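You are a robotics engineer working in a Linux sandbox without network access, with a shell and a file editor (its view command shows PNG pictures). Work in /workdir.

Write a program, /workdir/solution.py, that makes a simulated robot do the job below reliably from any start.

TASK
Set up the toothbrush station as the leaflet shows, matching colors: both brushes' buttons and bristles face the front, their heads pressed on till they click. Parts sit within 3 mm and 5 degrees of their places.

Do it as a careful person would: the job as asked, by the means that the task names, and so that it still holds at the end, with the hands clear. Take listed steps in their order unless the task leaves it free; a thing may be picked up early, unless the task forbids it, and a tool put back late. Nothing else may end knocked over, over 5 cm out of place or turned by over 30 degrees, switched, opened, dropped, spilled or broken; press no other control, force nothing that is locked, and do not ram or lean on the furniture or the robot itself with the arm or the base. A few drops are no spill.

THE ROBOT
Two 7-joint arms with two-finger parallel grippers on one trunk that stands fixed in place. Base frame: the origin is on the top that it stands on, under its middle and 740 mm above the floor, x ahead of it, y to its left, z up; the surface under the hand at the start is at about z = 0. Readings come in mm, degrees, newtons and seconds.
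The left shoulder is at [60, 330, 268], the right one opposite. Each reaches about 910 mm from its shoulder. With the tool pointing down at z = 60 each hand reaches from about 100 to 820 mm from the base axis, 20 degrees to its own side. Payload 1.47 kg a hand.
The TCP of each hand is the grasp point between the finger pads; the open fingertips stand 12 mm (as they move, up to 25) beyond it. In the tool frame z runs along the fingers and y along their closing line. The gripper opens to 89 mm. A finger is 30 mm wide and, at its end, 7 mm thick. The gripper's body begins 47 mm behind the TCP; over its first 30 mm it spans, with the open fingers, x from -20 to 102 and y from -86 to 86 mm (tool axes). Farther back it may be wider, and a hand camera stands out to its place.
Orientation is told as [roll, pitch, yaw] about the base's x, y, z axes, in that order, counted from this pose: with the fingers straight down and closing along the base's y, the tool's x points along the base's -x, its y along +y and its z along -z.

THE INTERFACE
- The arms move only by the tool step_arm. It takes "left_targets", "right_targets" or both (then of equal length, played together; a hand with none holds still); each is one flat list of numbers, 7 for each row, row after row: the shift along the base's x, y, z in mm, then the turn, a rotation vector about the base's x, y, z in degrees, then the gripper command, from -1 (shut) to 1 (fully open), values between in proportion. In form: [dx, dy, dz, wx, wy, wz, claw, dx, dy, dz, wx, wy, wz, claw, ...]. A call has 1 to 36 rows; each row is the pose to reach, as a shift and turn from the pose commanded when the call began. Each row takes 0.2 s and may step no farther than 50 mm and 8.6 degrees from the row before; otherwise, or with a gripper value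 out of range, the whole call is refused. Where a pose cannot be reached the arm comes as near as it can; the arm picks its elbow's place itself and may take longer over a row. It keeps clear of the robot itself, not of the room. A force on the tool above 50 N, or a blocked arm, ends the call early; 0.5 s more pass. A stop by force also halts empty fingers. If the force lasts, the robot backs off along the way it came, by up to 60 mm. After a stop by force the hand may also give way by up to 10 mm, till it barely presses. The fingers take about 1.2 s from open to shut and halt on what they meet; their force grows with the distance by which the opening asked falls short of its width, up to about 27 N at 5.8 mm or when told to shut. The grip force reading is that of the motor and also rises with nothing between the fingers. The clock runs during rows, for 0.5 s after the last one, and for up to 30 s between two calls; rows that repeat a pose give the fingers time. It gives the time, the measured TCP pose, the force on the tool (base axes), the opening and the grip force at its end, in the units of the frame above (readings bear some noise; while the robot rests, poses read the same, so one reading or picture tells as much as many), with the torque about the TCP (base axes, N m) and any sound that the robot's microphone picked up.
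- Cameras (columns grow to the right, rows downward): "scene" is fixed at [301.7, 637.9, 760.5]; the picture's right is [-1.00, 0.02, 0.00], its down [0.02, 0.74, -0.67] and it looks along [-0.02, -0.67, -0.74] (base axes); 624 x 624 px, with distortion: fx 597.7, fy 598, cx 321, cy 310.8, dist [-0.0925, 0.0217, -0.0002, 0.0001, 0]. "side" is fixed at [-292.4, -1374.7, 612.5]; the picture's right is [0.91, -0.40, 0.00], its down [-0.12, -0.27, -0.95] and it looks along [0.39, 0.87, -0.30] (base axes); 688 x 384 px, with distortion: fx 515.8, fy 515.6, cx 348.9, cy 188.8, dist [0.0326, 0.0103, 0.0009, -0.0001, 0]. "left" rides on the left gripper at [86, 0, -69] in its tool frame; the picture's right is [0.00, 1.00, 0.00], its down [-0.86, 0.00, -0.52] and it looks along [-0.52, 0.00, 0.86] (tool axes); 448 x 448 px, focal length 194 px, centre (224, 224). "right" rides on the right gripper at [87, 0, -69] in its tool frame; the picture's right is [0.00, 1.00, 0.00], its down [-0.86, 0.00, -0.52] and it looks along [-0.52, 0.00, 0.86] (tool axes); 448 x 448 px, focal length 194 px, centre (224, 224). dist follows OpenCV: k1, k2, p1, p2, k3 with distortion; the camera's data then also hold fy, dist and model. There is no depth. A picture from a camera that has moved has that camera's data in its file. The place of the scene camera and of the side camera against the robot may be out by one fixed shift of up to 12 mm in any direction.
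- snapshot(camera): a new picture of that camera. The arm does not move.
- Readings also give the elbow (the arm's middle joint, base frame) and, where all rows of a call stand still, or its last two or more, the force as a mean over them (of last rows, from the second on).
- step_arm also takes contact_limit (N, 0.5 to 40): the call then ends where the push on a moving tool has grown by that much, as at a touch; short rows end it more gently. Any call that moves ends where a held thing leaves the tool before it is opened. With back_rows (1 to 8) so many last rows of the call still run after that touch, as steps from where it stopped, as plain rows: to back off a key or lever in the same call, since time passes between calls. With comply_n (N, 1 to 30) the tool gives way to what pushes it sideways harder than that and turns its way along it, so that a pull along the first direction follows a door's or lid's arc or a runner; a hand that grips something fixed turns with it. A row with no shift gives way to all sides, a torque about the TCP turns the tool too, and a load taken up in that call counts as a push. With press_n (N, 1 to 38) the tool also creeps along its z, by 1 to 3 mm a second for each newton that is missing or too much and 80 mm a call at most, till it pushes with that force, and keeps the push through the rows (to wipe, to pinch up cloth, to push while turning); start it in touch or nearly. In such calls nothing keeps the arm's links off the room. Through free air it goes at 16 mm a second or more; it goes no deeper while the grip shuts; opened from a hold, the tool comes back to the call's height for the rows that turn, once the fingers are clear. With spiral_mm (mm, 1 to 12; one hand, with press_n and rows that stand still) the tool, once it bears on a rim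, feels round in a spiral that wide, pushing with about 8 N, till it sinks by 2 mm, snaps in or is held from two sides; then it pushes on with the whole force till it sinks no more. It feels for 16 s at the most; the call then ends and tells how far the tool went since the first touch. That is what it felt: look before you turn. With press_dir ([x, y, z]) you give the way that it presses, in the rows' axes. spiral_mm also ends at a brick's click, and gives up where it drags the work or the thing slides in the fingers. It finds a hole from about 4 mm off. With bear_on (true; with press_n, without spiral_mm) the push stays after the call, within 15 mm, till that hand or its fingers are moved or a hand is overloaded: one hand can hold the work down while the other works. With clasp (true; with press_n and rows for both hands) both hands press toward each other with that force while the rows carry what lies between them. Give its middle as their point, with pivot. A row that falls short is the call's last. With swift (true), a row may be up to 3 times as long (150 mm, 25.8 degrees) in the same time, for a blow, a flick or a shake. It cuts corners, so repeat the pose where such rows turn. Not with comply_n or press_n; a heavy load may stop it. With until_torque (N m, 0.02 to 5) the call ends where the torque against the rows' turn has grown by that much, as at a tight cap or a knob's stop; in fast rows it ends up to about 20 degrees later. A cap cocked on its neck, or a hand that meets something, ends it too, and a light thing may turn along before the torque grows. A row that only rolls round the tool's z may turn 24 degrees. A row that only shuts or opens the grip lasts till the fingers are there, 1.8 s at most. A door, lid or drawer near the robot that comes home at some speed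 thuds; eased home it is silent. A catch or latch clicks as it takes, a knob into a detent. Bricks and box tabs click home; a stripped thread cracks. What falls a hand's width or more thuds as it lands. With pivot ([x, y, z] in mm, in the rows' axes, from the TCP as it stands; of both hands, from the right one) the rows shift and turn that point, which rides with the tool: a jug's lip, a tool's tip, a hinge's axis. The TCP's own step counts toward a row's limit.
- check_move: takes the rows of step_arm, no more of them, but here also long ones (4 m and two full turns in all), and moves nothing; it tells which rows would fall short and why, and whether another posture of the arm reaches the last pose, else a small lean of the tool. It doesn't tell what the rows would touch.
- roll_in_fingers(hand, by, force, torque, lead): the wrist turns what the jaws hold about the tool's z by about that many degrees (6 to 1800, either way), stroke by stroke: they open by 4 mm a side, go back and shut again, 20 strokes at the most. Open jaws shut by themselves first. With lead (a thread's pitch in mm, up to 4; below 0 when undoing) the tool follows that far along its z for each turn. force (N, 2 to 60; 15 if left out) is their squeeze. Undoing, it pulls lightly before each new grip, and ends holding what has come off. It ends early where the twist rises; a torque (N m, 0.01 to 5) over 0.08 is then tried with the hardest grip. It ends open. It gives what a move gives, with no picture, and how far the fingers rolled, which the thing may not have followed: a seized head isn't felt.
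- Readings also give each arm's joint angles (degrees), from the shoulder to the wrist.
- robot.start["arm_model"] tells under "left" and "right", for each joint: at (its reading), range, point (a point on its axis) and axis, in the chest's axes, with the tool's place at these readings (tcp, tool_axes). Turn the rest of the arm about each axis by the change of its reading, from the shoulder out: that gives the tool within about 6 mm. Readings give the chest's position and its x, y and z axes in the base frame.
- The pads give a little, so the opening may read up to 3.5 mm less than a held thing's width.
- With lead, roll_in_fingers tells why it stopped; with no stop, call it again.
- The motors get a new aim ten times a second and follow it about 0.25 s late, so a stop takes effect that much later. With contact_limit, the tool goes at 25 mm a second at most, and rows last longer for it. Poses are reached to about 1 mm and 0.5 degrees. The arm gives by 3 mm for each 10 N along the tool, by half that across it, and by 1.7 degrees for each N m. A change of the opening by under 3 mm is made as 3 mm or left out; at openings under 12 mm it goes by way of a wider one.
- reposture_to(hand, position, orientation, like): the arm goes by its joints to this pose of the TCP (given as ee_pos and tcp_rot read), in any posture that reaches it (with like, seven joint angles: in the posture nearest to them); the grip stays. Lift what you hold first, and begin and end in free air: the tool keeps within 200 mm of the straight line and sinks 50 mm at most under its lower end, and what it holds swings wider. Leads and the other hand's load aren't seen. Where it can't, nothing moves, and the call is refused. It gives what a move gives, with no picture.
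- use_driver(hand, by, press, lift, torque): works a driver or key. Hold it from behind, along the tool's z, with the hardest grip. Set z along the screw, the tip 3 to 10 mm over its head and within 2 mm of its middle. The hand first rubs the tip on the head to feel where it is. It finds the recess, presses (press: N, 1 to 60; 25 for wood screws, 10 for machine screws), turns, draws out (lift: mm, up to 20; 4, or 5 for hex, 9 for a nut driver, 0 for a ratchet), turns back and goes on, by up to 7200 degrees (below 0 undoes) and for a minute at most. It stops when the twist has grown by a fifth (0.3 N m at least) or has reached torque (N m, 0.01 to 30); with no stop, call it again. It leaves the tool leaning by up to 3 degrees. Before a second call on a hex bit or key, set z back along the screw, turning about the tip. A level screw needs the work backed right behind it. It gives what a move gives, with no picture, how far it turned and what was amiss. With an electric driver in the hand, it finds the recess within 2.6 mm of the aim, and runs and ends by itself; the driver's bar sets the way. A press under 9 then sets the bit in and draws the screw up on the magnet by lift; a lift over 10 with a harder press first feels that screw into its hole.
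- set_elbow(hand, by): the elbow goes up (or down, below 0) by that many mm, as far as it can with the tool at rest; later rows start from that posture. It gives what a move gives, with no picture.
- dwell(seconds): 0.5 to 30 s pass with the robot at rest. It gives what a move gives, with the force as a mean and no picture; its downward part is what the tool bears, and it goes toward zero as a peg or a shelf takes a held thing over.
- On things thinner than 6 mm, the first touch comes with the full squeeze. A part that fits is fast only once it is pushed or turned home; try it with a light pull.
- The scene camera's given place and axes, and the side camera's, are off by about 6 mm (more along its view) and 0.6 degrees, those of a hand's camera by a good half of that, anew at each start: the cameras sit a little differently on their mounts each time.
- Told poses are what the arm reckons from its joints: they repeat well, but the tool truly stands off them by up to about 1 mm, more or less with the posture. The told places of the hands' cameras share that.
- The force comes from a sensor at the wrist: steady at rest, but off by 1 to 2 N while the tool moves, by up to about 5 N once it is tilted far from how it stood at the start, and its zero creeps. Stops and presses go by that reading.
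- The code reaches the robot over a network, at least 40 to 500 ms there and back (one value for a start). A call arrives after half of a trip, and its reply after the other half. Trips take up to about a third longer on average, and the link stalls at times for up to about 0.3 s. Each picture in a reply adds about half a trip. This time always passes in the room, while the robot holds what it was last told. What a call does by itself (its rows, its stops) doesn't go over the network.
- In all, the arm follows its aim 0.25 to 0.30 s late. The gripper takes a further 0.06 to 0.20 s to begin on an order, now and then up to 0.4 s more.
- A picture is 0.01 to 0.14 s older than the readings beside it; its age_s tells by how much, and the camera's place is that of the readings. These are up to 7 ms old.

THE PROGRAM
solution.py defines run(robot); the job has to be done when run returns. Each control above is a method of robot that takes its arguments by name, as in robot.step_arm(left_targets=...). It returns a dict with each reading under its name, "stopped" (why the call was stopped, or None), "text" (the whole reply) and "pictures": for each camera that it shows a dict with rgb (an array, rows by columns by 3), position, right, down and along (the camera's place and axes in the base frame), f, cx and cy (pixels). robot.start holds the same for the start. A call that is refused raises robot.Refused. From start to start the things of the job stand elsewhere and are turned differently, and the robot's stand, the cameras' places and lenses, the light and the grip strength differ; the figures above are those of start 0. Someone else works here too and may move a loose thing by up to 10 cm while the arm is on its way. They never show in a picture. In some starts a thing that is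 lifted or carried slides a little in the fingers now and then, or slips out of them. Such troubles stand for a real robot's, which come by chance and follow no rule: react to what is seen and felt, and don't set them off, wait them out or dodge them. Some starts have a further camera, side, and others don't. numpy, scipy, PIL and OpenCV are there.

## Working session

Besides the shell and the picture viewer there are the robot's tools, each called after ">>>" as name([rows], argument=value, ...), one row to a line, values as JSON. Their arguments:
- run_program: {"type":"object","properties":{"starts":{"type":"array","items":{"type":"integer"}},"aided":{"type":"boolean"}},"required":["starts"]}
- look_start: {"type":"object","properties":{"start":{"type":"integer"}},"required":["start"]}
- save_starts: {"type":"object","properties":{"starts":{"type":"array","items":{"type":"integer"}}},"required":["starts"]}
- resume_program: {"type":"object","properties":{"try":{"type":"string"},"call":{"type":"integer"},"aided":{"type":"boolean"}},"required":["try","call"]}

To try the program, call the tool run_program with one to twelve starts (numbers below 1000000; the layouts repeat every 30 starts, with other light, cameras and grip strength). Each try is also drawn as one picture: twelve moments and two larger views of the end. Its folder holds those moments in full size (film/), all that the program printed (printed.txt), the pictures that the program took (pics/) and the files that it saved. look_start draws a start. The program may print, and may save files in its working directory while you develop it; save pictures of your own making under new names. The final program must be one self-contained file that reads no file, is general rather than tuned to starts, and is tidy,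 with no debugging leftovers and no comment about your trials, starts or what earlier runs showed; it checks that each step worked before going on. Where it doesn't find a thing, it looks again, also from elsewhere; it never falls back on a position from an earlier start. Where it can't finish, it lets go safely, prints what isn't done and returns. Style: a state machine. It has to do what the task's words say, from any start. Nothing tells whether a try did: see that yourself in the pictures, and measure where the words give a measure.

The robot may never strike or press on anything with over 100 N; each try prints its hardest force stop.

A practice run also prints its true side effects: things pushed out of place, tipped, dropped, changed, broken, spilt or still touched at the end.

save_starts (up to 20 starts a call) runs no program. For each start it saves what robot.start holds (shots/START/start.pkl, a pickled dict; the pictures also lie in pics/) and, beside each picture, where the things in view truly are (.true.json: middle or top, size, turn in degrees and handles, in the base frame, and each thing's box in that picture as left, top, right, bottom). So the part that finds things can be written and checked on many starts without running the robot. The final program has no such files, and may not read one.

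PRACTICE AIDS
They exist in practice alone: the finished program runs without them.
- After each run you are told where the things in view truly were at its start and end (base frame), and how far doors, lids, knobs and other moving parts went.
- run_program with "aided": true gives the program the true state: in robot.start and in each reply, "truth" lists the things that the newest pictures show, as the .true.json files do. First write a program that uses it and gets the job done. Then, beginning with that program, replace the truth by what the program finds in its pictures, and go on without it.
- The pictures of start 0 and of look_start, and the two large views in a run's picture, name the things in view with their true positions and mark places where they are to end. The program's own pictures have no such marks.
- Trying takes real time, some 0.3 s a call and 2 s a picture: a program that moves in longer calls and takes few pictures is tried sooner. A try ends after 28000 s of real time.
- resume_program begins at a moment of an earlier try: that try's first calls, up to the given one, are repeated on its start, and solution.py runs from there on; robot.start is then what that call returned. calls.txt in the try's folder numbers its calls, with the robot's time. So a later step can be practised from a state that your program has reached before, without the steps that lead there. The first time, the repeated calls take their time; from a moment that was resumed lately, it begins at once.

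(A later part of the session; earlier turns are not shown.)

```bash
cd /workdir; cat src/f_plan.py
```

```text
# ---------------------------------------------------------------------- planning

PITCHES = (0, *(sign * pitch for pitch in (10, 20, 30, 45, 60, 75, 90, 105, 120, 135) for sign in (1, -1)))
STEEPEST = 62
AMPLE = 25.0
CRUISE = 225

# Where a part is to go: its pose there, the way in and the distances of a Seat, a cost and the spins allowed.
Goal = namedtuple("Goal", "pose way length hover cost spins")


class Plan(namedtuple("Plan", "arm part hold grip opening goal spin release")):
    """How an arm takes a part and brings it to a goal.

    The grip is the tool's pose in the part's frame. The fingers are at opening before and at release after.
    A part may be given a spin on the way.
    """

    @property
    def end(self):
        return self.goal.pose @ spin(Z, self.spin) @ self.grip


class Shape:
    """What moves with a tool: the gripper at some opening and, as a box, a part that it holds."""

    def __init__(self, opening, part=None, held=None, hand=True):
        solids = list(gripper(round(opening))) if hand else []
        if part:
            solids.append(block(*zip(part.low, part.high), "hidden", place=held, step=50))
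        self.normals, self.offsets = np.vstack([s.normals for s in solids]), np.concatenate([s.offsets for s in solids])
        self.starts = np.cumsum([0] + [len(s.offsets) for s in solids[:-1]])
        self.points = np.vstack([points for s in solids for points in (s.corners, s.points)])
        self.low, self.high = self.points.min(0) - AMPLE, self.points.max(0) + AMPLE

    def clearance(self, tools, cloud, walls=(), enough=0.0):
        """The least gap, over these tool poses, to a cloud of points and to walls. It gives up below enough."""
        least = AMPLE
        for tool in tools:
            local = apply(inverse(tool), cloud)
            local = local[((local > self.low) & (local < self.high)).all(1)]
            if len(local):
                least = min(least, np.maximum.reduceat(local @ self.normals.T - self.offsets, self.starts, 1).min())
            points = apply(tool, self.points)
            least = min([least] + [wall.room(points).min() for wall in walls])
            if least < enough:
                break
        return least


bare_hand = lru_cache(None)(Shape)


@lru_cache(None)
def grips(part):
    """Each way to hold a part: the hold, the tool's pose in the part's frame and a cost."""
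    return [(hold, pose(hold.at) @ spin(Z, yaw) @ spin(Y, pitch) @ DOWN @ pose(Z * (hold.depth - tip_reach(hold.width))),
             hold.cost + abs(nearest_turn(2 * yaw)) / 40 * part.faced + abs(pitch) / (8 if pitch > 0 else 12))
            for hold in part.holds for yaw in hold.yaws or range(0, 360, 15) for pitch in PITCHES]


def backed(tool, by):
    return tool @ pose(-Z * by)


def raised(tool, by):
    return pose(Z * by) @ tool


def bite(part, grip, opening):
    """How far the fingertips go past the part's nearest point."""
    return tip_reach(opening) - apply(inverse(grip), part.corners)[:, 2].min()


def look_distance(part, grip, opening):
    """From how far back the hand looks at a part before it takes it."""
    return max(75, bite(part, grip, opening) + 45)


def fingerprint(tool):
    return tuple(np.round(tool[:3] * (8, 8, 8, 0.2) + 0.01).flat)


def crowding(clearance):
    return max(0, 9 - clearance)


class Planner:
    """Chooses grips and paths that keep clear of all that is known."""

    def __init__(self, scene, arms, make_way):
        self.scene, self.arms, self.make_way = scene, arms, make_way
        self.failures, self.out_of_reach = Counter(), set()

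    def cloud(self, things):
        clouds = [apply(t.pose, t.cloud()) for t in things if t is not self.scene.board and not t.holder]
        return np.vstack([np.zeros((0, 3)), *clouds, *(peg + Z * z for peg in self.scene.pegs for z in range(0, 15, 3))])

    @cached_property
    def posts(self):
        """The arms' own feet and the mast between them, drawn large: near them the robot may not reach a pose."""
        posts = [lathe([(0, 72), (330, 72)], "hidden", pose(arm.shoulder * (1, 1, 0)), 12) for arm in self.arms]
        return posts + [block((-60, 100), (-45, 45), (0, 130), "hidden", step=500)]

    def shape(self, arm):
        held = next((part for part in self.scene.parts if part.holder is arm), None)
        return Shape(max(arm.gap, arm.opening), held, held and held.pose)

    def clear_above(self, arm, tool):
        """The lowest pose from this one up that the arm reaches and that is well clear of all, or None."""
        shape, cloud = self.shape(arm), self.cloud(self.scene.known())
        higher = (raised(tool, by) for by in range(0, 200, 20))
        return next((t for t in higher if arm.strain(t) < 20 and shape.clearance([t], cloud, self.scene.walls) > 22), None)

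    def route(self, arm, goal, lowest, stride):
        """A path from where the arm is: up, across at the lowest height that is clear, and down to the goal."""
        shape = self.shape(arm)
        cloud, sweep, best = self.cloud(self.scene.known()), arm.sweep(arm.aim, goal, stride, present=True), None
        lowest = max(lowest, min(arm.aim[2, 3], goal[2, 3]), self.scene.unknown_height() + 45)
        for height in np.arange(lowest, 460, 15):
            path = [raised(tool, max(0, height - tool[2, 3])) for tool in sweep]
            clearance = shape.clearance(path, cloud, self.scene.walls, best[0] if best else 0)
            if best is None or clearance > best[0]:
                best = clearance if np.isfinite([arm.strain(tool) for tool in path]).all() else min(clearance, 5), path
            if best[0] > 20:
                break
        path = best[1] if best else sweep
        return [path[0], *path, path[-1], goal]

    def seat_goals(self, part):
        seat = part.seat
        way = self.scene.base.pose[:3, :3] @ seat.way
        spins = [0] if part.faced else range(0, 360, 15)
        return [Goal(raised(self.scene.seat_pose(part), seat.lift), way, seat.length, seat.hover, 0, spins)]

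    def stage_goals(self, part):
        return [Goal(self.scene.stage_pose(part), -Z, 0, 20, 0, [0])]

    def free_goals(self, part, near, turn=SAME, shunned=()):
        """Free places on the board to set a part down, turned like this and away from the shunned points."""
        grid = np.array([(x, y, 0) for x in range(-120, 121, 20) for y in range(-340, 341, 20)])
        spots = apply(self.scene.board.pose, grid)
        lane = apply(self.scene.base.pose, [(x, y, 0) for x in (-90, -130) for y in (-50, 0, 50)])
        taken = np.vstack([self.cloud(self.scene.known(part))[::5], lane])[:, :2]
        room = np.linalg.norm(spots[:, None, :2] - taken, axis=2).min(1) - np.ptp(apply(turn, part.corners)[:, :2], axis=0).max() / 2
        costs = np.where(room > 25, np.maximum(0, 70 - room) / 3 + np.linalg.norm(spots - near, axis=1) / 40, np.inf)
        for point in shunned:
            costs[np.linalg.norm((spots - point)[:, :2], axis=1) < 140] = np.inf
        rest = pose((*-apply(turn, part.middle)[:2], 0.5 - apply(turn, part.corners)[:, 2].min())) @ turn
        goals = []
        while len(goals) < 4 and np.isfinite(costs).any():
            best = costs.argmin()
            goals.append(Goal(pose(spots[best]) @ rest, -Z, 0, 25, costs[best], [0] if lean(turn) else range(0, 360, 30)))
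            costs[np.linalg.norm(spots - spots[best], axis=1) < 70] = np.inf
        return goals

    def lying_goals(self, part, near):
        """Free places and ways to lay a part down from which it can then be stood up."""
        place = part.holder.tool @ part.pose if part.holder else part.pose
        roll = np.degrees(np.arctan2(place[2, 1], -place[2, 0])) * (45 < lean(place) < 135) * part.faced
        turns = [spin(Z, way) @ spin(Y, 90) @ spin(Z, roll) for way in (180, 135, 225, 90, 270)]
        return [goal for turn in turns for goal in self.free_goals(part, near, turn)
                if (distance(goal.pose, place) > 40 or angle_between(goal.pose, place) > 30)
                and self.can_stand_up(part, goal.pose)]

    def can_stand_up(self, part, place):
        """Whether an arm has room to take a part at this pose from its top end."""
        kept, part.pose = part.pose, place
        cloud = self.cloud(self.scene.known(part))
        from_top = [(cost, plan) for cost, plan in self.takings(part) if plan.grip[2, 2] < -0.6 and cost < 70]
        found = any(list(self.openings(plan, cloud)) for _, plan in sorted(from_top, key=lambda way: way[0])[:6])
        part.pose = kept
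        return found

    def takings(self, part):
        """Each way for an arm to come at a part as it rests, with a cost."""
        floor = self.scene.floor(part.centre)
        for hold, grip, cost in grips(part):
            tool = part.pose @ grip
            if tool[2, 2] > -np.cos(np.radians(STEEPEST)) or abs(tool[2, 1]) > 0.3:
                continue
            tips = [(x, y * (hold.width / 2 + 14), tip_reach(hold.width)) for x in (-15, 15) for y in (-1, 1)]
            lowest, height = apply(tool, tips)[:, 2].min(), apply(part.pose, hold.at)[2]
            if lowest < floor + 2.5:
                tool, lowest = raised(tool, floor + 2.5 - lowest), floor + 2.5
            lever = abs(hold.at[2] - part.middle[2]) * np.sin(np.radians(lean(part.pose)))
            if lowest < height - 2:
                for arm in self.arms:
                    total = cost + 0.3 * lever + 30 * abs(tool[2, 1]) + self.failures[part, arm, hold]
                    total += arm.strain(tool) + max(0, -arm.side * tool[1, 3]) / 40
                    total += abs(arm.posture(tool)[1] - arm.posture(arm.aim)[1]) / 200
                    yield total, Plan(arm, part, hold, inverse(part.pose) @ tool, *[None] * 4)

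    def openings(self, plan, cloud):
        """The taking with the opening that keeps best clear of all else, if one does."""
        tool, options = plan.part.pose @ plan.grip, []
        squeeze = 5 - bare_hand(round(plan.hold.width)).clearance([tool], cloud[:0], self.posts)
        for margin, cost in ((16, 0), (9, 3)) if squeeze < 32 else ():
            opening = min(plan.hold.width + margin, WIDE_OPEN)
            way = [backed(tool, by) for by in np.arange(0, look_distance(plan.part, plan.grip, opening), 12)]
            clearance = bare_hand(round(opening)).clearance(way, cloud, enough=2.5)
            if clearance >= 2.5 and self.fits(plan, opening, way):
                options.append((cost + crowding(clearance) + max(0, squeeze) / 2, plan._replace(opening=opening)))
        lift = [raised(tool, by) for by in range(0, 200, 20)]
        if options and bare_hand(round(plan.hold.width)).clearance(lift, cloud, enough=2) >= 2:
            yield min(options, key=lambda option: option[0])

    def fits(self, plan, opening, way):
        """Whether the open hand passes the part itself and the walls."""
        own = apply(plan.part.pose, plan.part.cloud())
        return bare_hand(round(opening)).clearance(way[:1], own, self.scene.walls, 1) >= 1

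    def bringings(self, plan, goals):
        """The plan with each goal and each spin that the part may have there, with a cost.

        A round part with a mark is seated only from a grip in which the camera sees the mark.
        """
        part, arm = plan.part, plan.arm
        if part.mark and not plan.hold.flat and plan.grip[0, 0] > -0.3:
            goals = [goal for goal in goals if not goal.length]
        start = arm.posture(arm.aim if part.holder else part.pose @ plan.grip)[1]
        for goal in goals:
            for angle in goal.spins:
                tool = goal.pose @ spin(Z, angle) @ plan.grip
                if tool[2, 2] < -np.cos(np.radians(STEEPEST)):
                    yaw = arm.posture(tool)[1]
                    facing = abs(nearest_turn(angle if part.faced else yaw)) / 45
                    yield goal.cost + arm.strain(tool) + abs(yaw - start) / 60 + facing, plan._replace(goal=goal, spin=angle)

    def releases(self, plan, cloud):
        """The plan with the way of letting go that keeps best clear of all else, if one does."""
        goal, width, walls = plan.goal, plan.hold.width, self.scene.walls
        way_in = [pose(-goal.way * out) @ plan.end for out in np.arange(0, goal.hover + 20, 15)]
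        way_out = [backed(plan.end, by) for by in range(0, 80, 15)]
        own = apply(inverse(plan.grip), plan.part.cloud())
        own = apply(plan.end, own[abs(own[:, 1]) > width / 2 + 1])
        for margin, cost in ((14, 0), (20, 1), (8, 2)):
            hand = bare_hand(round(width + margin))
            clearance = hand.clearance(way_out, cloud, walls, 1.5)
            if min(clearance, hand.clearance(way_out, own), bare_hand(round(width)).clearance(way_in, cloud, walls)) >= 1.5:
                yield cost + crowding(clearance) / 2, plan._replace(release=min(width + margin, WIDE_OPEN))
                return

    def is_in_reach(self, plan):
        """Asks the robot whether the arm can follow a plan, and remembers the end of it that can't be reached."""
        arm, part, end = plan.arm, plan.part, plan.end
        start = arm.aim if part.holder else part.pose @ plan.grip
        keys = [(arm, fingerprint(tool)) for tool in (start, end)]
        if self.out_of_reach.intersection(keys):
            return False
        self.make_way(arm)
        hover, fetch = pose(-plan.goal.way * plan.goal.hover) @ end, []
        if not part.holder:
            look = backed(start, look_distance(part, plan.grip, plan.opening))
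            above = raised(look, max(0, CRUISE - look[2, 3]))
            fetch = arm.sweep(arm.aim, above, 50, present=True)[5::5] + [above, look, start, raised(start, 100)]
        rows = fetch + arm.sweep(raised(start, 100), raised(hover, 50), 50, bool(part.holder))[5::5] + [hover, end]
        reached = arm.reachable(rows)
        if reached < len(rows):
            self.out_of_reach.add(keys[reached >= len(fetch)])
        return reached == len(rows)

    def plan(self, part, goals, limit, held=None):
        """The best plan that costs no more than limit, or None. With held, that plan's grip is kept."""
        cloud, order, released = self.cloud(self.scene.known(part)), itertools.count(), {}
        queue = [(cost, next(order), 0, plan) for cost, plan in self.takings(part)] if not held else [(0, -1, 1, held)]
        heapq.heapify(queue)
        self.out_of_reach.clear()
        while queue and queue[0][0] <= limit and len(self.out_of_reach) < 60:
            cost, _, stage, plan = heapq.heappop(queue)
            if stage == 0:
                onward = self.openings(plan, cloud)
            elif stage == 1:
                onward = self.bringings(plan, goals)
            elif stage == 2:
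                key = fingerprint(plan.end), plan.hold
                if key not in released:
                    released[key] = [(more, done.release) for more, done in self.releases(plan, cloud)]
                onward = [(more, plan._replace(release=release)) for more, release in released[key]]
            elif self.is_in_reach(plan):
                return plan
            else:
                onward = []
            for more, further in onward:
                heapq.heappush(queue, (cost + more, next(order), stage + 1, further))
        return None

    def in_the_way(self, part):
        """The loose parts that stand near a part or near its way into the seat, the nearest first."""
        seat, box = part.seat, Shape(0, part, SAME, hand=False)
        way_in = [self.scene.seat_pose(part) @ pose(-seat.way * out) for out in np.arange(0, seat.hover + 20, 15)]
        gaps = {}
        for other in self.scene.known(part, self.scene.board, self.scene.base):
            if not other.placed:
                cloud = self.cloud([other])
                gaps[other] = (box.clearance(way_in, cloud) - AMPLE * 0.6,
                               min(np.linalg.norm(cloud - at, axis=1).min() for at in (part.centre, way_in[0][:3, 3])))
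        return ([other for other, (gap, _) in gaps.items() if gap < 0],
                sorted((other for other, (_, gap) in gaps.items() if gap < 90), key=lambda other: gaps[other][1]))

    def next_step(self, part):
        """A plan that seats a part or, failing that, one that makes it easier: it or a neighbour is set elsewhere."""
        blocking, near = self.in_the_way(part)
        ready = not part.slides or self.scene.is_staged(part) or self.scene.is_engaged(part)
        goals = self.seat_goals(part) if ready else self.stage_goals(part)

        def aside(thing):
            shunned = () if thing is part else (part.centre, self.scene.seat_pose(part)[:3, 3])
            return self.plan(thing, self.free_goals(thing, thing.centre, shunned=shunned), 120)

        def onward():
            plan = self.plan(part, goals, 30)
            if plan or lean(part.pose) < 20:
                return plan
            return aside(part) or self.plan(part, self.lying_goals(part, part.centre), 120)

        def hinders(other):
            kept, other.pose = other.pose, None
            try:
                return onward()
            finally:
                other.pose = kept

        def plans():
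            yield from map(aside, blocking)
            yield onward()
            yield from map(aside, filter(hinders, near))
            yield self.plan(part, goals, 90)
            yield from map(aside, near)
            yield aside(part)

        return next(filter(None, plans()), None)
```

```bash
cd /workdir; cat src/g_job.py; cat dev/drop.py dev/rec.py
```

```text
# ---------------------------------------------------------------------- the job

TOUCH = 6
PRESSES = (16, 24, 32)
TRIES_A_PART = 16

# Where a hand stands to look the board over, from the base and toward its own side: x, y, z, yaw, pitch.
OUTLOOKS = ((-100, 250, 260, 15, 0), (-160, 110, 235, 5, -25), (-40, 60, 235, 90, 0), (-60, 190, 240, 170, 0))
# Where it stands to look round one place.
CLOSE_LOOKS = ((-40, 0, 225, 20, 0), (0, -40, 225, 90, 0), (40, 0, 225, 170, 0))
# Where a part that meets its seat's rim is tried next, in mm along and across the line of sight.
HOPS = 1.8 * np.array([(0, 0), (0, 0), (1, 0), (-1, 0), (0.5, 0.9), (-0.5, -0.9), (0.5, -0.9), (-0.5, 0.9), (2, 0),
                       (-2, 0), (0, 0), (1.5, 0.9), (-1.5, -0.9), (1.5, -0.9), (-1.5, 0.9), (3, 0), (-3, 0)])


class Job:
    """The state machine. Each state is a method that gives the next state, or None at the end."""

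    def __init__(self, robot):
        self.robot, readings = robot, dict(robot.start)
        self.arms = [Arm(robot, readings, "right", -1), Arm(robot, readings, "left", 1)]
        self.scene = Scene()
        self.planner = Planner(self.scene, self.arms, self.make_way)
        self.views = [self.view(arm, robot.start["pictures"][arm.name]) for arm in self.arms]
        self.plan, self.pickup, self.ending, self.surveyed = None, 0, False, False
        self.tries, self.searches, self.setbacks = Counter(), Counter(), Counter()

    def run(self):
        state = self.find_station
        while state:
            try:
                state = state()
            except (Halted, self.robot.Refused):
                state = self.recover

    # ------------------------------------------------------------------ what the states share

    @property
    def held(self):
        return next((part for part in self.scene.parts if part.holder), None)

    def view(self, arm, picture):
        return View(arm.camera, picture, arm.tool, [(gripper(round(each.gap)), each.tool) for each in self.arms])

    def look(self, arm):
        reply = self.robot.snapshot(camera=arm.name)
        arm.readings.update(reply)
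        return self.view(arm, reply["pictures"][arm.name])

    def park(self, arm):
        rest = tool_pose((330, 470 * arm.side, 380), 50 * arm.side)
        if distance(arm.aim, rest) > 10:
            arm.move(self.planner.route(arm, rest, CRUISE, 45))

    def make_way(self, arm):
        self.park(next(other for other in self.arms if other is not arm))

    def go(self, arm, goal, lowest=CRUISE, stride=45):
        """Brings a hand to a pose, with the other arm out of its way."""
        self.make_way(arm)
        arm.move(self.planner.route(arm, goal, lowest, stride), stride)
        arm.lift_elbow()

    def views_round(self, arm, centre, outlooks):
        """Pictures from those of these places round a centre that the arm reaches."""
        for x, y, z, yaw, pitch in outlooks:
            at = centre[0] + x, centre[1] + y * arm.side, max(z, self.scene.unknown_height() + 50)
            tool = tool_pose(at, yaw * arm.side, pitch)
            tool = self.planner.clear_above(arm, tool)
            self.make_way(arm)
            if tool is not None and arm.reaches(tool):
                self.go(arm, tool)
                yield self.look(arm)

    def goal(self):
        """The plan's goal; a seat is taken from where it was seen last."""
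        return self.planner.seat_goals(self.plan.part)[0] if self.plan.goal.length else self.plan.goal

    def tool_at(self, out):
        """The tool's pose with the held part so far out from its goal."""
        goal = self.goal()
        return pose(-goal.way * out) @ goal.pose @ spin(Z, self.plan.spin) @ inverse(self.plan.part.pose)

    def still_out(self):
        return float((self.tool_at(0) - self.plan.arm.tool)[:3, 3] @ self.goal().way)

    def has_slipped(self):
        return self.plan.arm.gap < min(self.plan.hold.width / 2, 9)

    def let_go(self, opening):
        """Opens the fingers, leaves the part where they held it, and draws the hand back."""
        arm, part = self.plan.arm, self.plan.part
        if part.holder:
            part.pose, part.holder, part.pivot = arm.tool @ part.pose, None, part.middle
        arm.set_opening(opening)
        arm.move([backed(arm.aim, 15), backed(arm.aim, 72)], 25)

    # ------------------------------------------------------------------ finding things

    def find_station(self):
        """Finds the board and the base in the first pictures, or else in further ones from high up."""
        scene = self.scene
        for arm in (*self.arms, None):
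            scene.find_board(self.views)
            if scene.board.pose is not None and any(scene.locate(scene.base, views, square(scene.board.centre, BOARD_HALF))
                                                    for views in (self.views, *([view] for view in self.views))):
                scene.calibrate(self.views, [scene.board, scene.base], (10, 6, 3, 1.5))
                return self.survey
            if arm:
                arm.move([tool_pose((300, 170 * arm.side, 380))])
                self.views.append(self.look(arm))
        return self.finish

    def survey(self):
        """Looks the board over with each hand, learns how the cameras sit, and finds the parts."""
        scene = self.scene
        for arm in self.arms:
            self.views += self.views_round(arm, scene.base.centre, OUTLOOKS)
        scene.find_board(self.views)
        scene.calibrate(self.views, [scene.base], (10, 6, 3, 1.5))
        for part in scene.missing():
            scene.locate(part, self.views, square(scene.board.centre, BOARD_HALF + (70, 30)))
        scene.calibrate(self.views, scene.known(scene.board), (2.5, 1.5))
        scene.pegs = [part.pose[:3, 3] for part in scene.known() if part.name.endswith("head")]
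        self.surveyed = True
        return self.choose

    def find(self):
        """Looks for a missing thing: round where it was seen last, then all over the board."""
        scene = self.scene
        thing = min(scene.missing(), key=lambda t: self.searches[t])
        busy = self.held and self.held.holder
        self.searches[thing] += 1
        if thing in scene.last_seen and self.searches[thing] == 1:
            centre, half = apply(scene.last_seen[thing], thing.middle), 200
            arm = min(self.arms, key=lambda a: a.strain(tool_pose((*centre[:2], CRUISE), 90 * a.side)) + 6 * (a is busy))
            views = list(self.views_round(arm, centre, CLOSE_LOOKS))
        else:
            centre, half = scene.board.centre + (40 - 45 * self.searches[thing] % 90, 0, 0), BOARD_HALF + 130
            views = [view for arm in self.arms for view in self.views_round(arm, centre, OUTLOOKS)]
        if views:
            scene.search(views, square(centre, half), wary=self.searches[thing] < 3)
        self.searches = Counter({lost: self.searches[lost] for lost in scene.missing()})
        if self.held and self.searches[scene.base] > 3:
            scene.base.pose = scene.last_seen[scene.base]
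            return self.give_up
        return self.replan if self.held else self.choose

    # ------------------------------------------------------------------ one part

    def choose(self):
        """Plans for the first part in the leaflet's order that is not in its place."""
        scene = self.scene
        part = next((part for part in scene.parts if not part.placed), None)
        if self.ending:
            return self.finish
        needed = [thing for thing in scene.missing() if thing in (part, scene.base)]
        if any(self.searches[thing] < (4 if thing in needed else 2) for thing in scene.missing()):
            return self.find
        if part is None:
            return self.inspect
        self.tries[part] += 1
        self.setbacks.clear()
        if needed or self.tries[part] > TRIES_A_PART:
            return self.finish
        self.plan = self.planner.next_step(part)
        if self.plan:
            return self.approach
        self.tries[part] += 5
        scene.forget(part)
        return self.find

    def approach(self):
        """Looks at the part from close by, and again just before the fingers pass it, as it may have been moved."""
        plan, arm, part, scene = self.plan, self.plan.arm, self.plan.part, self.scene
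        arm.opening = plan.opening
        self.go(arm, backed(part.pose @ plan.grip, look_distance(part, plan.grip, plan.opening)))
        view = self.look(arm)
        if not self.is_still_there(view) or scene.notice_moves(view):
            return self.choose
        if scene.is_staged(part):
            part.pose = pose((*part.pose[:2, 3], scene.base.pose[2, 3])) @ upright(pose(-part.pose[:3, 3]) @ part.pose)
        measured = part.pose
        arm.move([backed(measured @ plan.grip, bite(part, plan.grip, plan.opening) + out) for out in (35, 10)], 25)
        if not self.is_still_there(self.look(arm)):
            return self.choose
        part.pose = measured
        return self.grasp

    def is_still_there(self, view):
        """Measures the part that is to be taken, and says whether the plan for it holds."""
        part, before = self.plan.part, self.plan.part.pose
        if not self.scene.confirm(part, view, LEVEL):
            return not self.scene.distrust(part, view)
        return distance(before, part.pose) < 5 and angle_between(before, part.pose) < 12

    def grasp(self):
        """Feels its way down to the part, shuts the fingers and checks their gap."""
        plan, arm, part = self.plan, self.plan.arm, self.plan.part
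        tool, ready = part.pose @ plan.grip, self.scene.is_engaged(part) or self.scene.is_staged(part)
        arm.push([tool], TOUCH)
        held = inverse(arm.tool) @ part.pose
        if distance(arm.tool, tool) < 3:
            arm.set_opening(0)
        if abs(arm.gap - plan.hold.width) > (min(0.9 + 0.2 * self.planner.failures[part, arm, plan.hold], 4) if plan.hold.flat else 4):
            self.planner.failures[part, arm, plan.hold] += 4
            self.scene.forget(part)
            self.let_go(plan.opening)
            return self.choose
        part.pose, part.holder, part.pivot = pose(-Y * apply(held, plan.hold.at)[1]) @ held, arm, np.array(plan.hold.at, float)
        self.pickup = arm.aim[2, 3]
        return self.insert if ready and plan.goal.length else self.carry

    def carry(self):
        """Lifts the part clear and brings it before its goal."""
        lowest, self.pickup = self.pickup + 35, 0
        self.go(self.plan.arm, raised(self.tool_at(self.goal().hover), 20 * (1 + self.goal().way[2])), lowest, 30)
        return self.lose if self.has_slipped() else self.align

    def align(self):
        """Measures the part in the fingers and its goal in one picture."""
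        plan, scene = self.plan, self.scene
        view = self.look(plan.arm)
        if self.has_slipped():
            return self.lose
        if scene.notice_moves(view):
            return self.replan
        if not scene.measure_held(plan.part, plan.hold, view):
            return self.put_down if plan.goal.length else self.insert
        grip = inverse(plan.part.pose)
        return self.replan if distance(grip, plan.grip) > 6 or angle_between(grip, plan.grip) > 5 else self.insert

    def replan(self):
        """Plans anew for the held part, after it has slid or something has moved."""
        plan, scene = self.plan, self.scene
        if any(not self.searches[thing] for thing in scene.missing()) or scene.base.pose is None:
            return self.find
        self.setbacks["replan"] += 1
        if not plan.goal.length or self.setbacks["replan"] > 6 or plan.part.seat.on.pose is None:
            return self.put_down
        held = plan._replace(grip=inverse(plan.part.pose))
        self.plan = self.planner.plan(plan.part, self.planner.seat_goals(plan.part), 90, held) or plan
        return self.put_down if self.plan is plan else self.carry

    def put_down(self):
        """Plans to set the held part down at a free place, to be taken afresh; at the worst just as it is held."""
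        plan, part, planner = self.plan._replace(grip=inverse(self.plan.part.pose)), self.plan.part, self.planner
        place = plan.arm.tool @ part.pose
        self.setbacks["put down"] += 1
        as_held = planner.free_goals(part, place[:3, 3], pose(-place[:3, 3]) @ place)
        if self.setbacks["put down"] > 3 or not as_held:
            self.lower()
            self.scene.forget(part)
            return self.choose
        plans = (planner.plan(part, goals(part, place[:3, 3]), 120, plan)
                 for goals in (planner.free_goals, planner.lying_goals))
        self.plan = next(filter(None, plans), plan._replace(goal=as_held[0], spin=0))
        return self.carry

    def insert(self):
        """Feels the part into its seat, or down onto the board."""
        plan, arm, goal = self.plan, self.plan.arm, self.goal()
        sight = unit(np.cross(goal.way, np.cross(arm.tool[:3, :3] @ (-0.5, 0, 0.87), goal.way)))
        hop = pose(HOPS[self.setbacks["rim"]] @ (sight, np.cross(goal.way, sight)) * bool(goal.length))
        start, reply = max(self.still_out(), 2), {"stopped": None}
        if plan.part.slides and start > goal.length > 0:
            arm.move([hop @ self.tool_at(start)], 10)
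            start = goal.length - 10
            reply = arm.push([hop @ self.tool_at(start)], TOUCH / 2, 1)
        for stretch in ((start, -5), (-20,)):
            if not reply["stopped"]:
                reply = arm.push([hop @ self.tool_at(out) for out in stretch], TOUCH)
        plan.part.clicked |= plan.part.clicks and has_clicked(reply)
        if self.has_slipped():
            return self.lose
        if goal.length and self.still_out() > (3 if plan.part.slides else goal.length - 3.5):
            return self.back_off
        return self.press if goal.length and plan.part.clicks else self.release

    def back_off(self):
        """The part has met its seat's rim: that tells how far it hangs out, and it is tried a little aside."""
        arm, part, goal = self.plan.arm, self.plan.part, self.goal()
        early = self.still_out() - goal.length
        if 2 < early < 15:
            part.pose = inverse(arm.tool) @ pose(goal.way * early) @ arm.tool @ part.pose
        self.setbacks["rim"] += 1
        spent = self.setbacks["rim"] == len(HOPS)
        afresh = spent or early >= 15 or not HOPS[self.setbacks["rim"]].any()
        arm.move([pose(-goal.way * max(5, (goal.hover - self.still_out()) * afresh)) @ arm.aim], 20)
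        if spent:
            self.setbacks["rim"] = 0
            return self.put_down
        if self.setbacks["rim"] == len(HOPS) // 2 + 2:
            self.scene.forget(self.scene.base)
            return self.find
        return self.align if afresh else self.insert

    def press(self):
        """Presses a head on, harder each time, till it clicks."""
        arm, part = self.plan.arm, self.plan.part
        for limit in PRESSES:
            if not part.clicked:
                deeper = max(self.still_out(), 0) + 0.3 * limit + 2.5
                part.clicked = has_clicked(arm.push([pose(self.goal().way * deeper) @ arm.aim], limit))
        return self.release

    def release(self):
        plan, goal = self.plan, self.goal()
        self.let_go(plan.release)
        rest = self.scene.seat_pose(plan.part) if goal.length else goal.pose
        shift = (rest - plan.part.pose)[:3, 3]
        plan.part.pose = pose(shift * np.maximum(abs(goal.way), Z).round()) @ plan.part.pose
        return self.verify

    def verify(self):
        """Looks whether the part has stayed where it was put, and is in its place."""
        part, scene = self.plan.part, self.scene
        view = self.look(self.plan.arm)
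        if scene.confirm(part, view, SEATED if self.plan.goal.length else LEVEL):
            part.placed = scene.is_in_place(part, min(1.5, 0.5 * (self.tries[part] - 1)))
        else:
            scene.forget(part)
        scene.notice_moves(view)
        return self.choose

    def lose(self):
        """The part has left the fingers."""
        arm, part = self.plan.arm, self.plan.part
        part.pose, arm.opening = arm.tool @ part.pose, self.plan.release
        self.scene.forget(part)
        arm.set_opening(arm.opening)
        return self.choose

    # ------------------------------------------------------------------ trouble, and the end

    def recover(self):
        """A move was stopped, fell short or was refused."""
        self.tries["halts"] += 1
        if self.held:
            with suppress(self.robot.Refused):
                self.plan.arm.set_opening(0)
            if self.has_slipped():
                return self.lose
        if self.tries["halts"] > 15:
            return self.give_up
        if self.held:
            self.setbacks["halt"] += 1
            return self.carry if self.setbacks["halt"] == 1 else self.put_down
        if self.plan:
            self.planner.failures[self.plan.part, self.plan.arm, self.plan.hold] += 8
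        return self.choose if self.surveyed else self.find_station

    def give_up(self):
        """Sets down what is held before it ends."""
        first, self.ending = not self.ending, True
        return self.put_down if first and self.held else self.finish

    def inspect(self):
        """A last look at the whole station from the front."""
        scene, arm = self.scene, self.plan.arm
        for view in self.views_round(arm, scene.base.centre, [(-170, 0, 250, 10, -25)]):
            if not scene.notice_moves(view):
                for part in scene.parts:
                    if part.placed and scene.is_bare(part) and scene.confirm(part, view, SEATED):
                        part.placed = scene.is_in_place(part, 1.5)
        self.tries["inspections"] += 1
        done = all(part.placed for part in scene.parts) and not scene.missing()
        return self.finish if done or self.tries["inspections"] > 3 else self.choose

    def finish(self):
        """Lowers and lets go of what is still held, takes the hands away and tells what is not done."""
        for step in (self.lower, *(partial(self.park, arm) for arm in self.arms)):
            with suppress(Halted, self.robot.Refused):
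                step()
        left = [part.name for part in self.scene.parts if not part.placed]
        print("Not in place: " + ", ".join(left) if left else "The toothbrush station is set up.")

    def lower(self):
        if self.held:
            arm = self.held.holder
            for _ in range(4):
                if arm.push([raised(arm.aim, -90)], TOUCH)["stopped"]:
                    break
            self.let_go(self.plan.release)


def has_clicked(reply):
    return bool(re.search("snap|click", str(reply.get("heard"))))


def run(robot):
    Job(robot).run()


def sabotage(job,tape):
    """dev only: handles a subset of the parts, and opens the fingers once on the way with some of them"""
    rng=np.random.default_rng(int(tape.start['pictures']['left']['rgb'].sum())); sc=job.scene
    cx=tape.truth[TN['base']]['centre']; key=next((k for k in DROPS if k!='*' and np.allclose(tape.truth[TN['drawer']]['centre'][:2],k,atol=2)),'*')
    todo=DROPS[key]; pending={n.rstrip('!'):n.count('!') for n in todo}
    skipped=[p for p in sc.parts if p.name not in pending]
    choose,inspect=job.choose,job.inspect
    class Parts(list): pass
    def choose2():
        for p in skipped:
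            if p.pose is not None: p.placed=True
        nxt=choose()
        if nxt==job.finish:
            p=next((p for p in sc.parts if not p.placed),None)
            if p: print('DROP test: gave up on',p.name); sc.parts.remove(p); return job.choose
        for p in skipped: p.placed=False
        return job.finish if nxt==job.inspect else nxt
    job.choose=choose2
    nxt0=job.planner.next_step
    def next_step(part):
        for p in skipped: p.placed=False
        return nxt0(part)
    job.planner.next_step=next_step
    for arm in job.arms:
        def move(path,stride=45,arm=arm,f=arm.move):
            p=job.held
            if tape.state=='carry' and p and p.holder is arm and pending.get(p.name) and job.plan.goal.length:
                pending[p.name]-=1; rows=rows_through(arm.aim,path,stride); k=int(rng.integers(2,len(rows)))
                arm.play(rows[:min(k,20)]); print('DROP',p.name,'from',apply(arm.tool@p.pose,p.middle))
                arm.opening=min(arm.gap+16,88); arm.play([arm.aim]*3); raise Halted
            f(path,stride)
        arm.move=move


# ====================================================================== development recorder (not in the final file)
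import pickle, time, traceback
np.set_printoptions(precision=1, suppress=True, linewidth=220)
TN={'board':'toothbrush board','base':'toothbrush station base','drawer':'drip drawer','sand timer':'sand timer','cover':'brush head cover','cup':'upturned gargle cup','blue handle':'blue toothbrush handle','pink handle':'pink toothbrush handle',**{c+' head':c+' brush head' for c in('green','yellow','blue','pink')}}
import builtins
LOG=open('log.txt','w')
def print(*a):
    builtins.print(*a,file=LOG,flush=True)
    if str(a[0]).startswith(('Not in','The tooth','Traceback','DROP')): builtins.print(*a)
class Tape:
    def __init__(s,robot):
        s.r=robot; s.Refused=robot.Refused; s.truth={}; s.t=0; s.state=''; s.job=None
        s.start=dict(robot.start); s.start['pictures']={k:v for k,v in robot.start['pictures'].items() if k in('left','right')}
        s.calls=[('start',{},s.start,'',None)]; s.see(s.start)
    def see(s,r):
        s.truth.update({t['name']:t for t in r.get('truth') or []}); s.t=r.get('time_s',s.t)
    def __getattr__(s,name):
        def call(**kw):
            try: r=getattr(s.r,name)(**kw)
            except s.Refused as e:
                print('      REFUSED',name,e); s.calls.append((name,kw,None,s.state,None)); raise
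            sc=s.job.scene; belief={t.name:(None if t.pose is None else t.pose.copy(),t.holder and t.holder.name,t.placed) for t in [sc.board,sc.base]+sc.parts} if name=='snapshot' else None
            s.calls.append((name,kw,r,s.state,belief)); s.see(r); n=len(s.calls)-1
            if name=='step_arm':
                h='left' if 'left_targets' in kw else 'right'; arm=next(a for a in s.job.arms if a.name==h)
                miss=np.array(r[h+'_ee_pos'])-arm.aim[:3,3]-kw[h+'_targets'][-7:-4]
                print(f'      #{n} {h[0]} rows {len(kw[h+"_targets"])//7} lim {kw.get("contact_limit")} at',r[h+'_ee_pos'],r[h+'_tcp_rot'],'miss',miss,'F',r[h+'_contact_force'],'gap',r[h+'_finger_gap'],'elb',round(r[h+'_elbow'][2]),'J7',round(r[h+'_joint angles'][6]),(r['stopped'] or '')[:90].replace("the force on the tool changed by as much as was asked; the comman","touch"),r.get('heard',''))
            elif name=='check_move':
                if 'every row' not in r['text']: print(f'      #{n} check',r['text'][:300].replace('\n',' | '))
            elif name!='snapshot': print(f'      #{n}',name,kw)
            else: print(f'      #{n} picture {kw["camera"]}', 'readings' if 'left_ee_pos' in r else '')
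            return r
        return call
    def err(s,th):
        t=s.truth.get(TN[th.name])
        if th.pose is None: return th.name+' MISSING'
        p=th.holder.tool@th.pose if th.holder else th.pose; c=apply(p,th.middle)
        if t is None: return f'{th.name} at {c} yaw {lean_and_yaw(p)[1]:.0f} lean {lean(p):.0f}'
        return f"{th.name} err {c-t['centre']}"+(f" yaw {nearest_turn(lean_and_yaw(p)[1]-t['yaw']-90):.1f}" if th.faced else '')+f" lean {lean(p):.1f}/{t.get('tilt')}"
def run(robot):
    tape=Tape(robot); job=tape.job=Job(tape); sc=job.scene; T0=time.time(); notes=[]
    def wrap(name):
        f=getattr(job,name)
        def g():
            tape.state=name; t0=time.process_time(); p0=job.plan; del notes[:]
            try: return f()
            finally:
                p=job.plan; x=''
                if name in('choose','replan','put_down') and p and p is not p0 and p.part.pose is not None:
                    t=p.arm.aim if p.part.holder else p.part.pose@p.grip; e=p.goal.pose@spin(Z,p.spin)@p.grip
                    x=f'{p.part.name} {p.arm.name} hold z{p.hold.at[2]} pick {np.r_[p.arm.posture(t)[0][:2],p.arm.posture(t)[1:]]} place {np.r_[p.arm.posture(e)[0][:2],p.arm.posture(e)[1:]]} open {p.opening} rel {p.release} {"SEAT" if p.goal.length else "ASIDE"}'
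                elif name in('find_station','survey','find','inspect'):
                    x=''.join('\n        '+tape.err(t) for t in [sc.board,sc.base]+sc.parts*(name!='find_station'))+'\n        mounts '+str([np.round(a.camera.mount,2).tolist() for a in job.arms])
                elif p and name in('approach','align','verify','insert','press','grasp'):
                    x=tape.err(p.part)+' | '+tape.err(sc.base)
                    if name=='align' and p.part.holder: d=p.part.pose@p.grip; x+=f' | in hand {apply(p.part.pose,p.part.pivot)-apply(inverse(p.grip),p.part.pivot)} {turn_between(SAME,d)}'
                    if name in('insert','press') and p.part.holder: x+=f' | out {job.still_out():.1f}'
                    if name=='verify' and p.part.pose is not None and sc.base.pose is not None: x+=f' | off {np.array(sc.offset(p.part,p.part.pose))} placed {p.part.placed}'
                if notes and name!='survey': x+='\n        fits '+' '.join(notes)
                print(f'{tape.t:5.0f} {time.time()-T0:5.0f} {name.upper():9s} {time.process_time()-t0:.1f}s',x)
        return g
    for n in 'find_station survey find choose approach grasp carry align replan put_down insert back_off press release verify lose recover give_up inspect finish'.split():
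        if hasattr(job,n): setattr(job,n,wrap(n))
    refine,forget=sc.refine,sc.forget
    def refine2(thing,*a,**k):
        m=refine(thing,*a,**k); notes.append(f'{thing.name}:{m.share:.2f}/{m.length:.0f}'); return m
    def forget2(thing): print('      FORGET',thing.name); forget(thing)
    sc.refine,sc.forget=refine2,forget2
    if 'sabotage' in globals(): sabotage(job,tape)
    try: job.run()
    except Exception: print(traceback.format_exc())
    finally: pickle.dump(tape.calls,open('tape.pkl','wb'))
```

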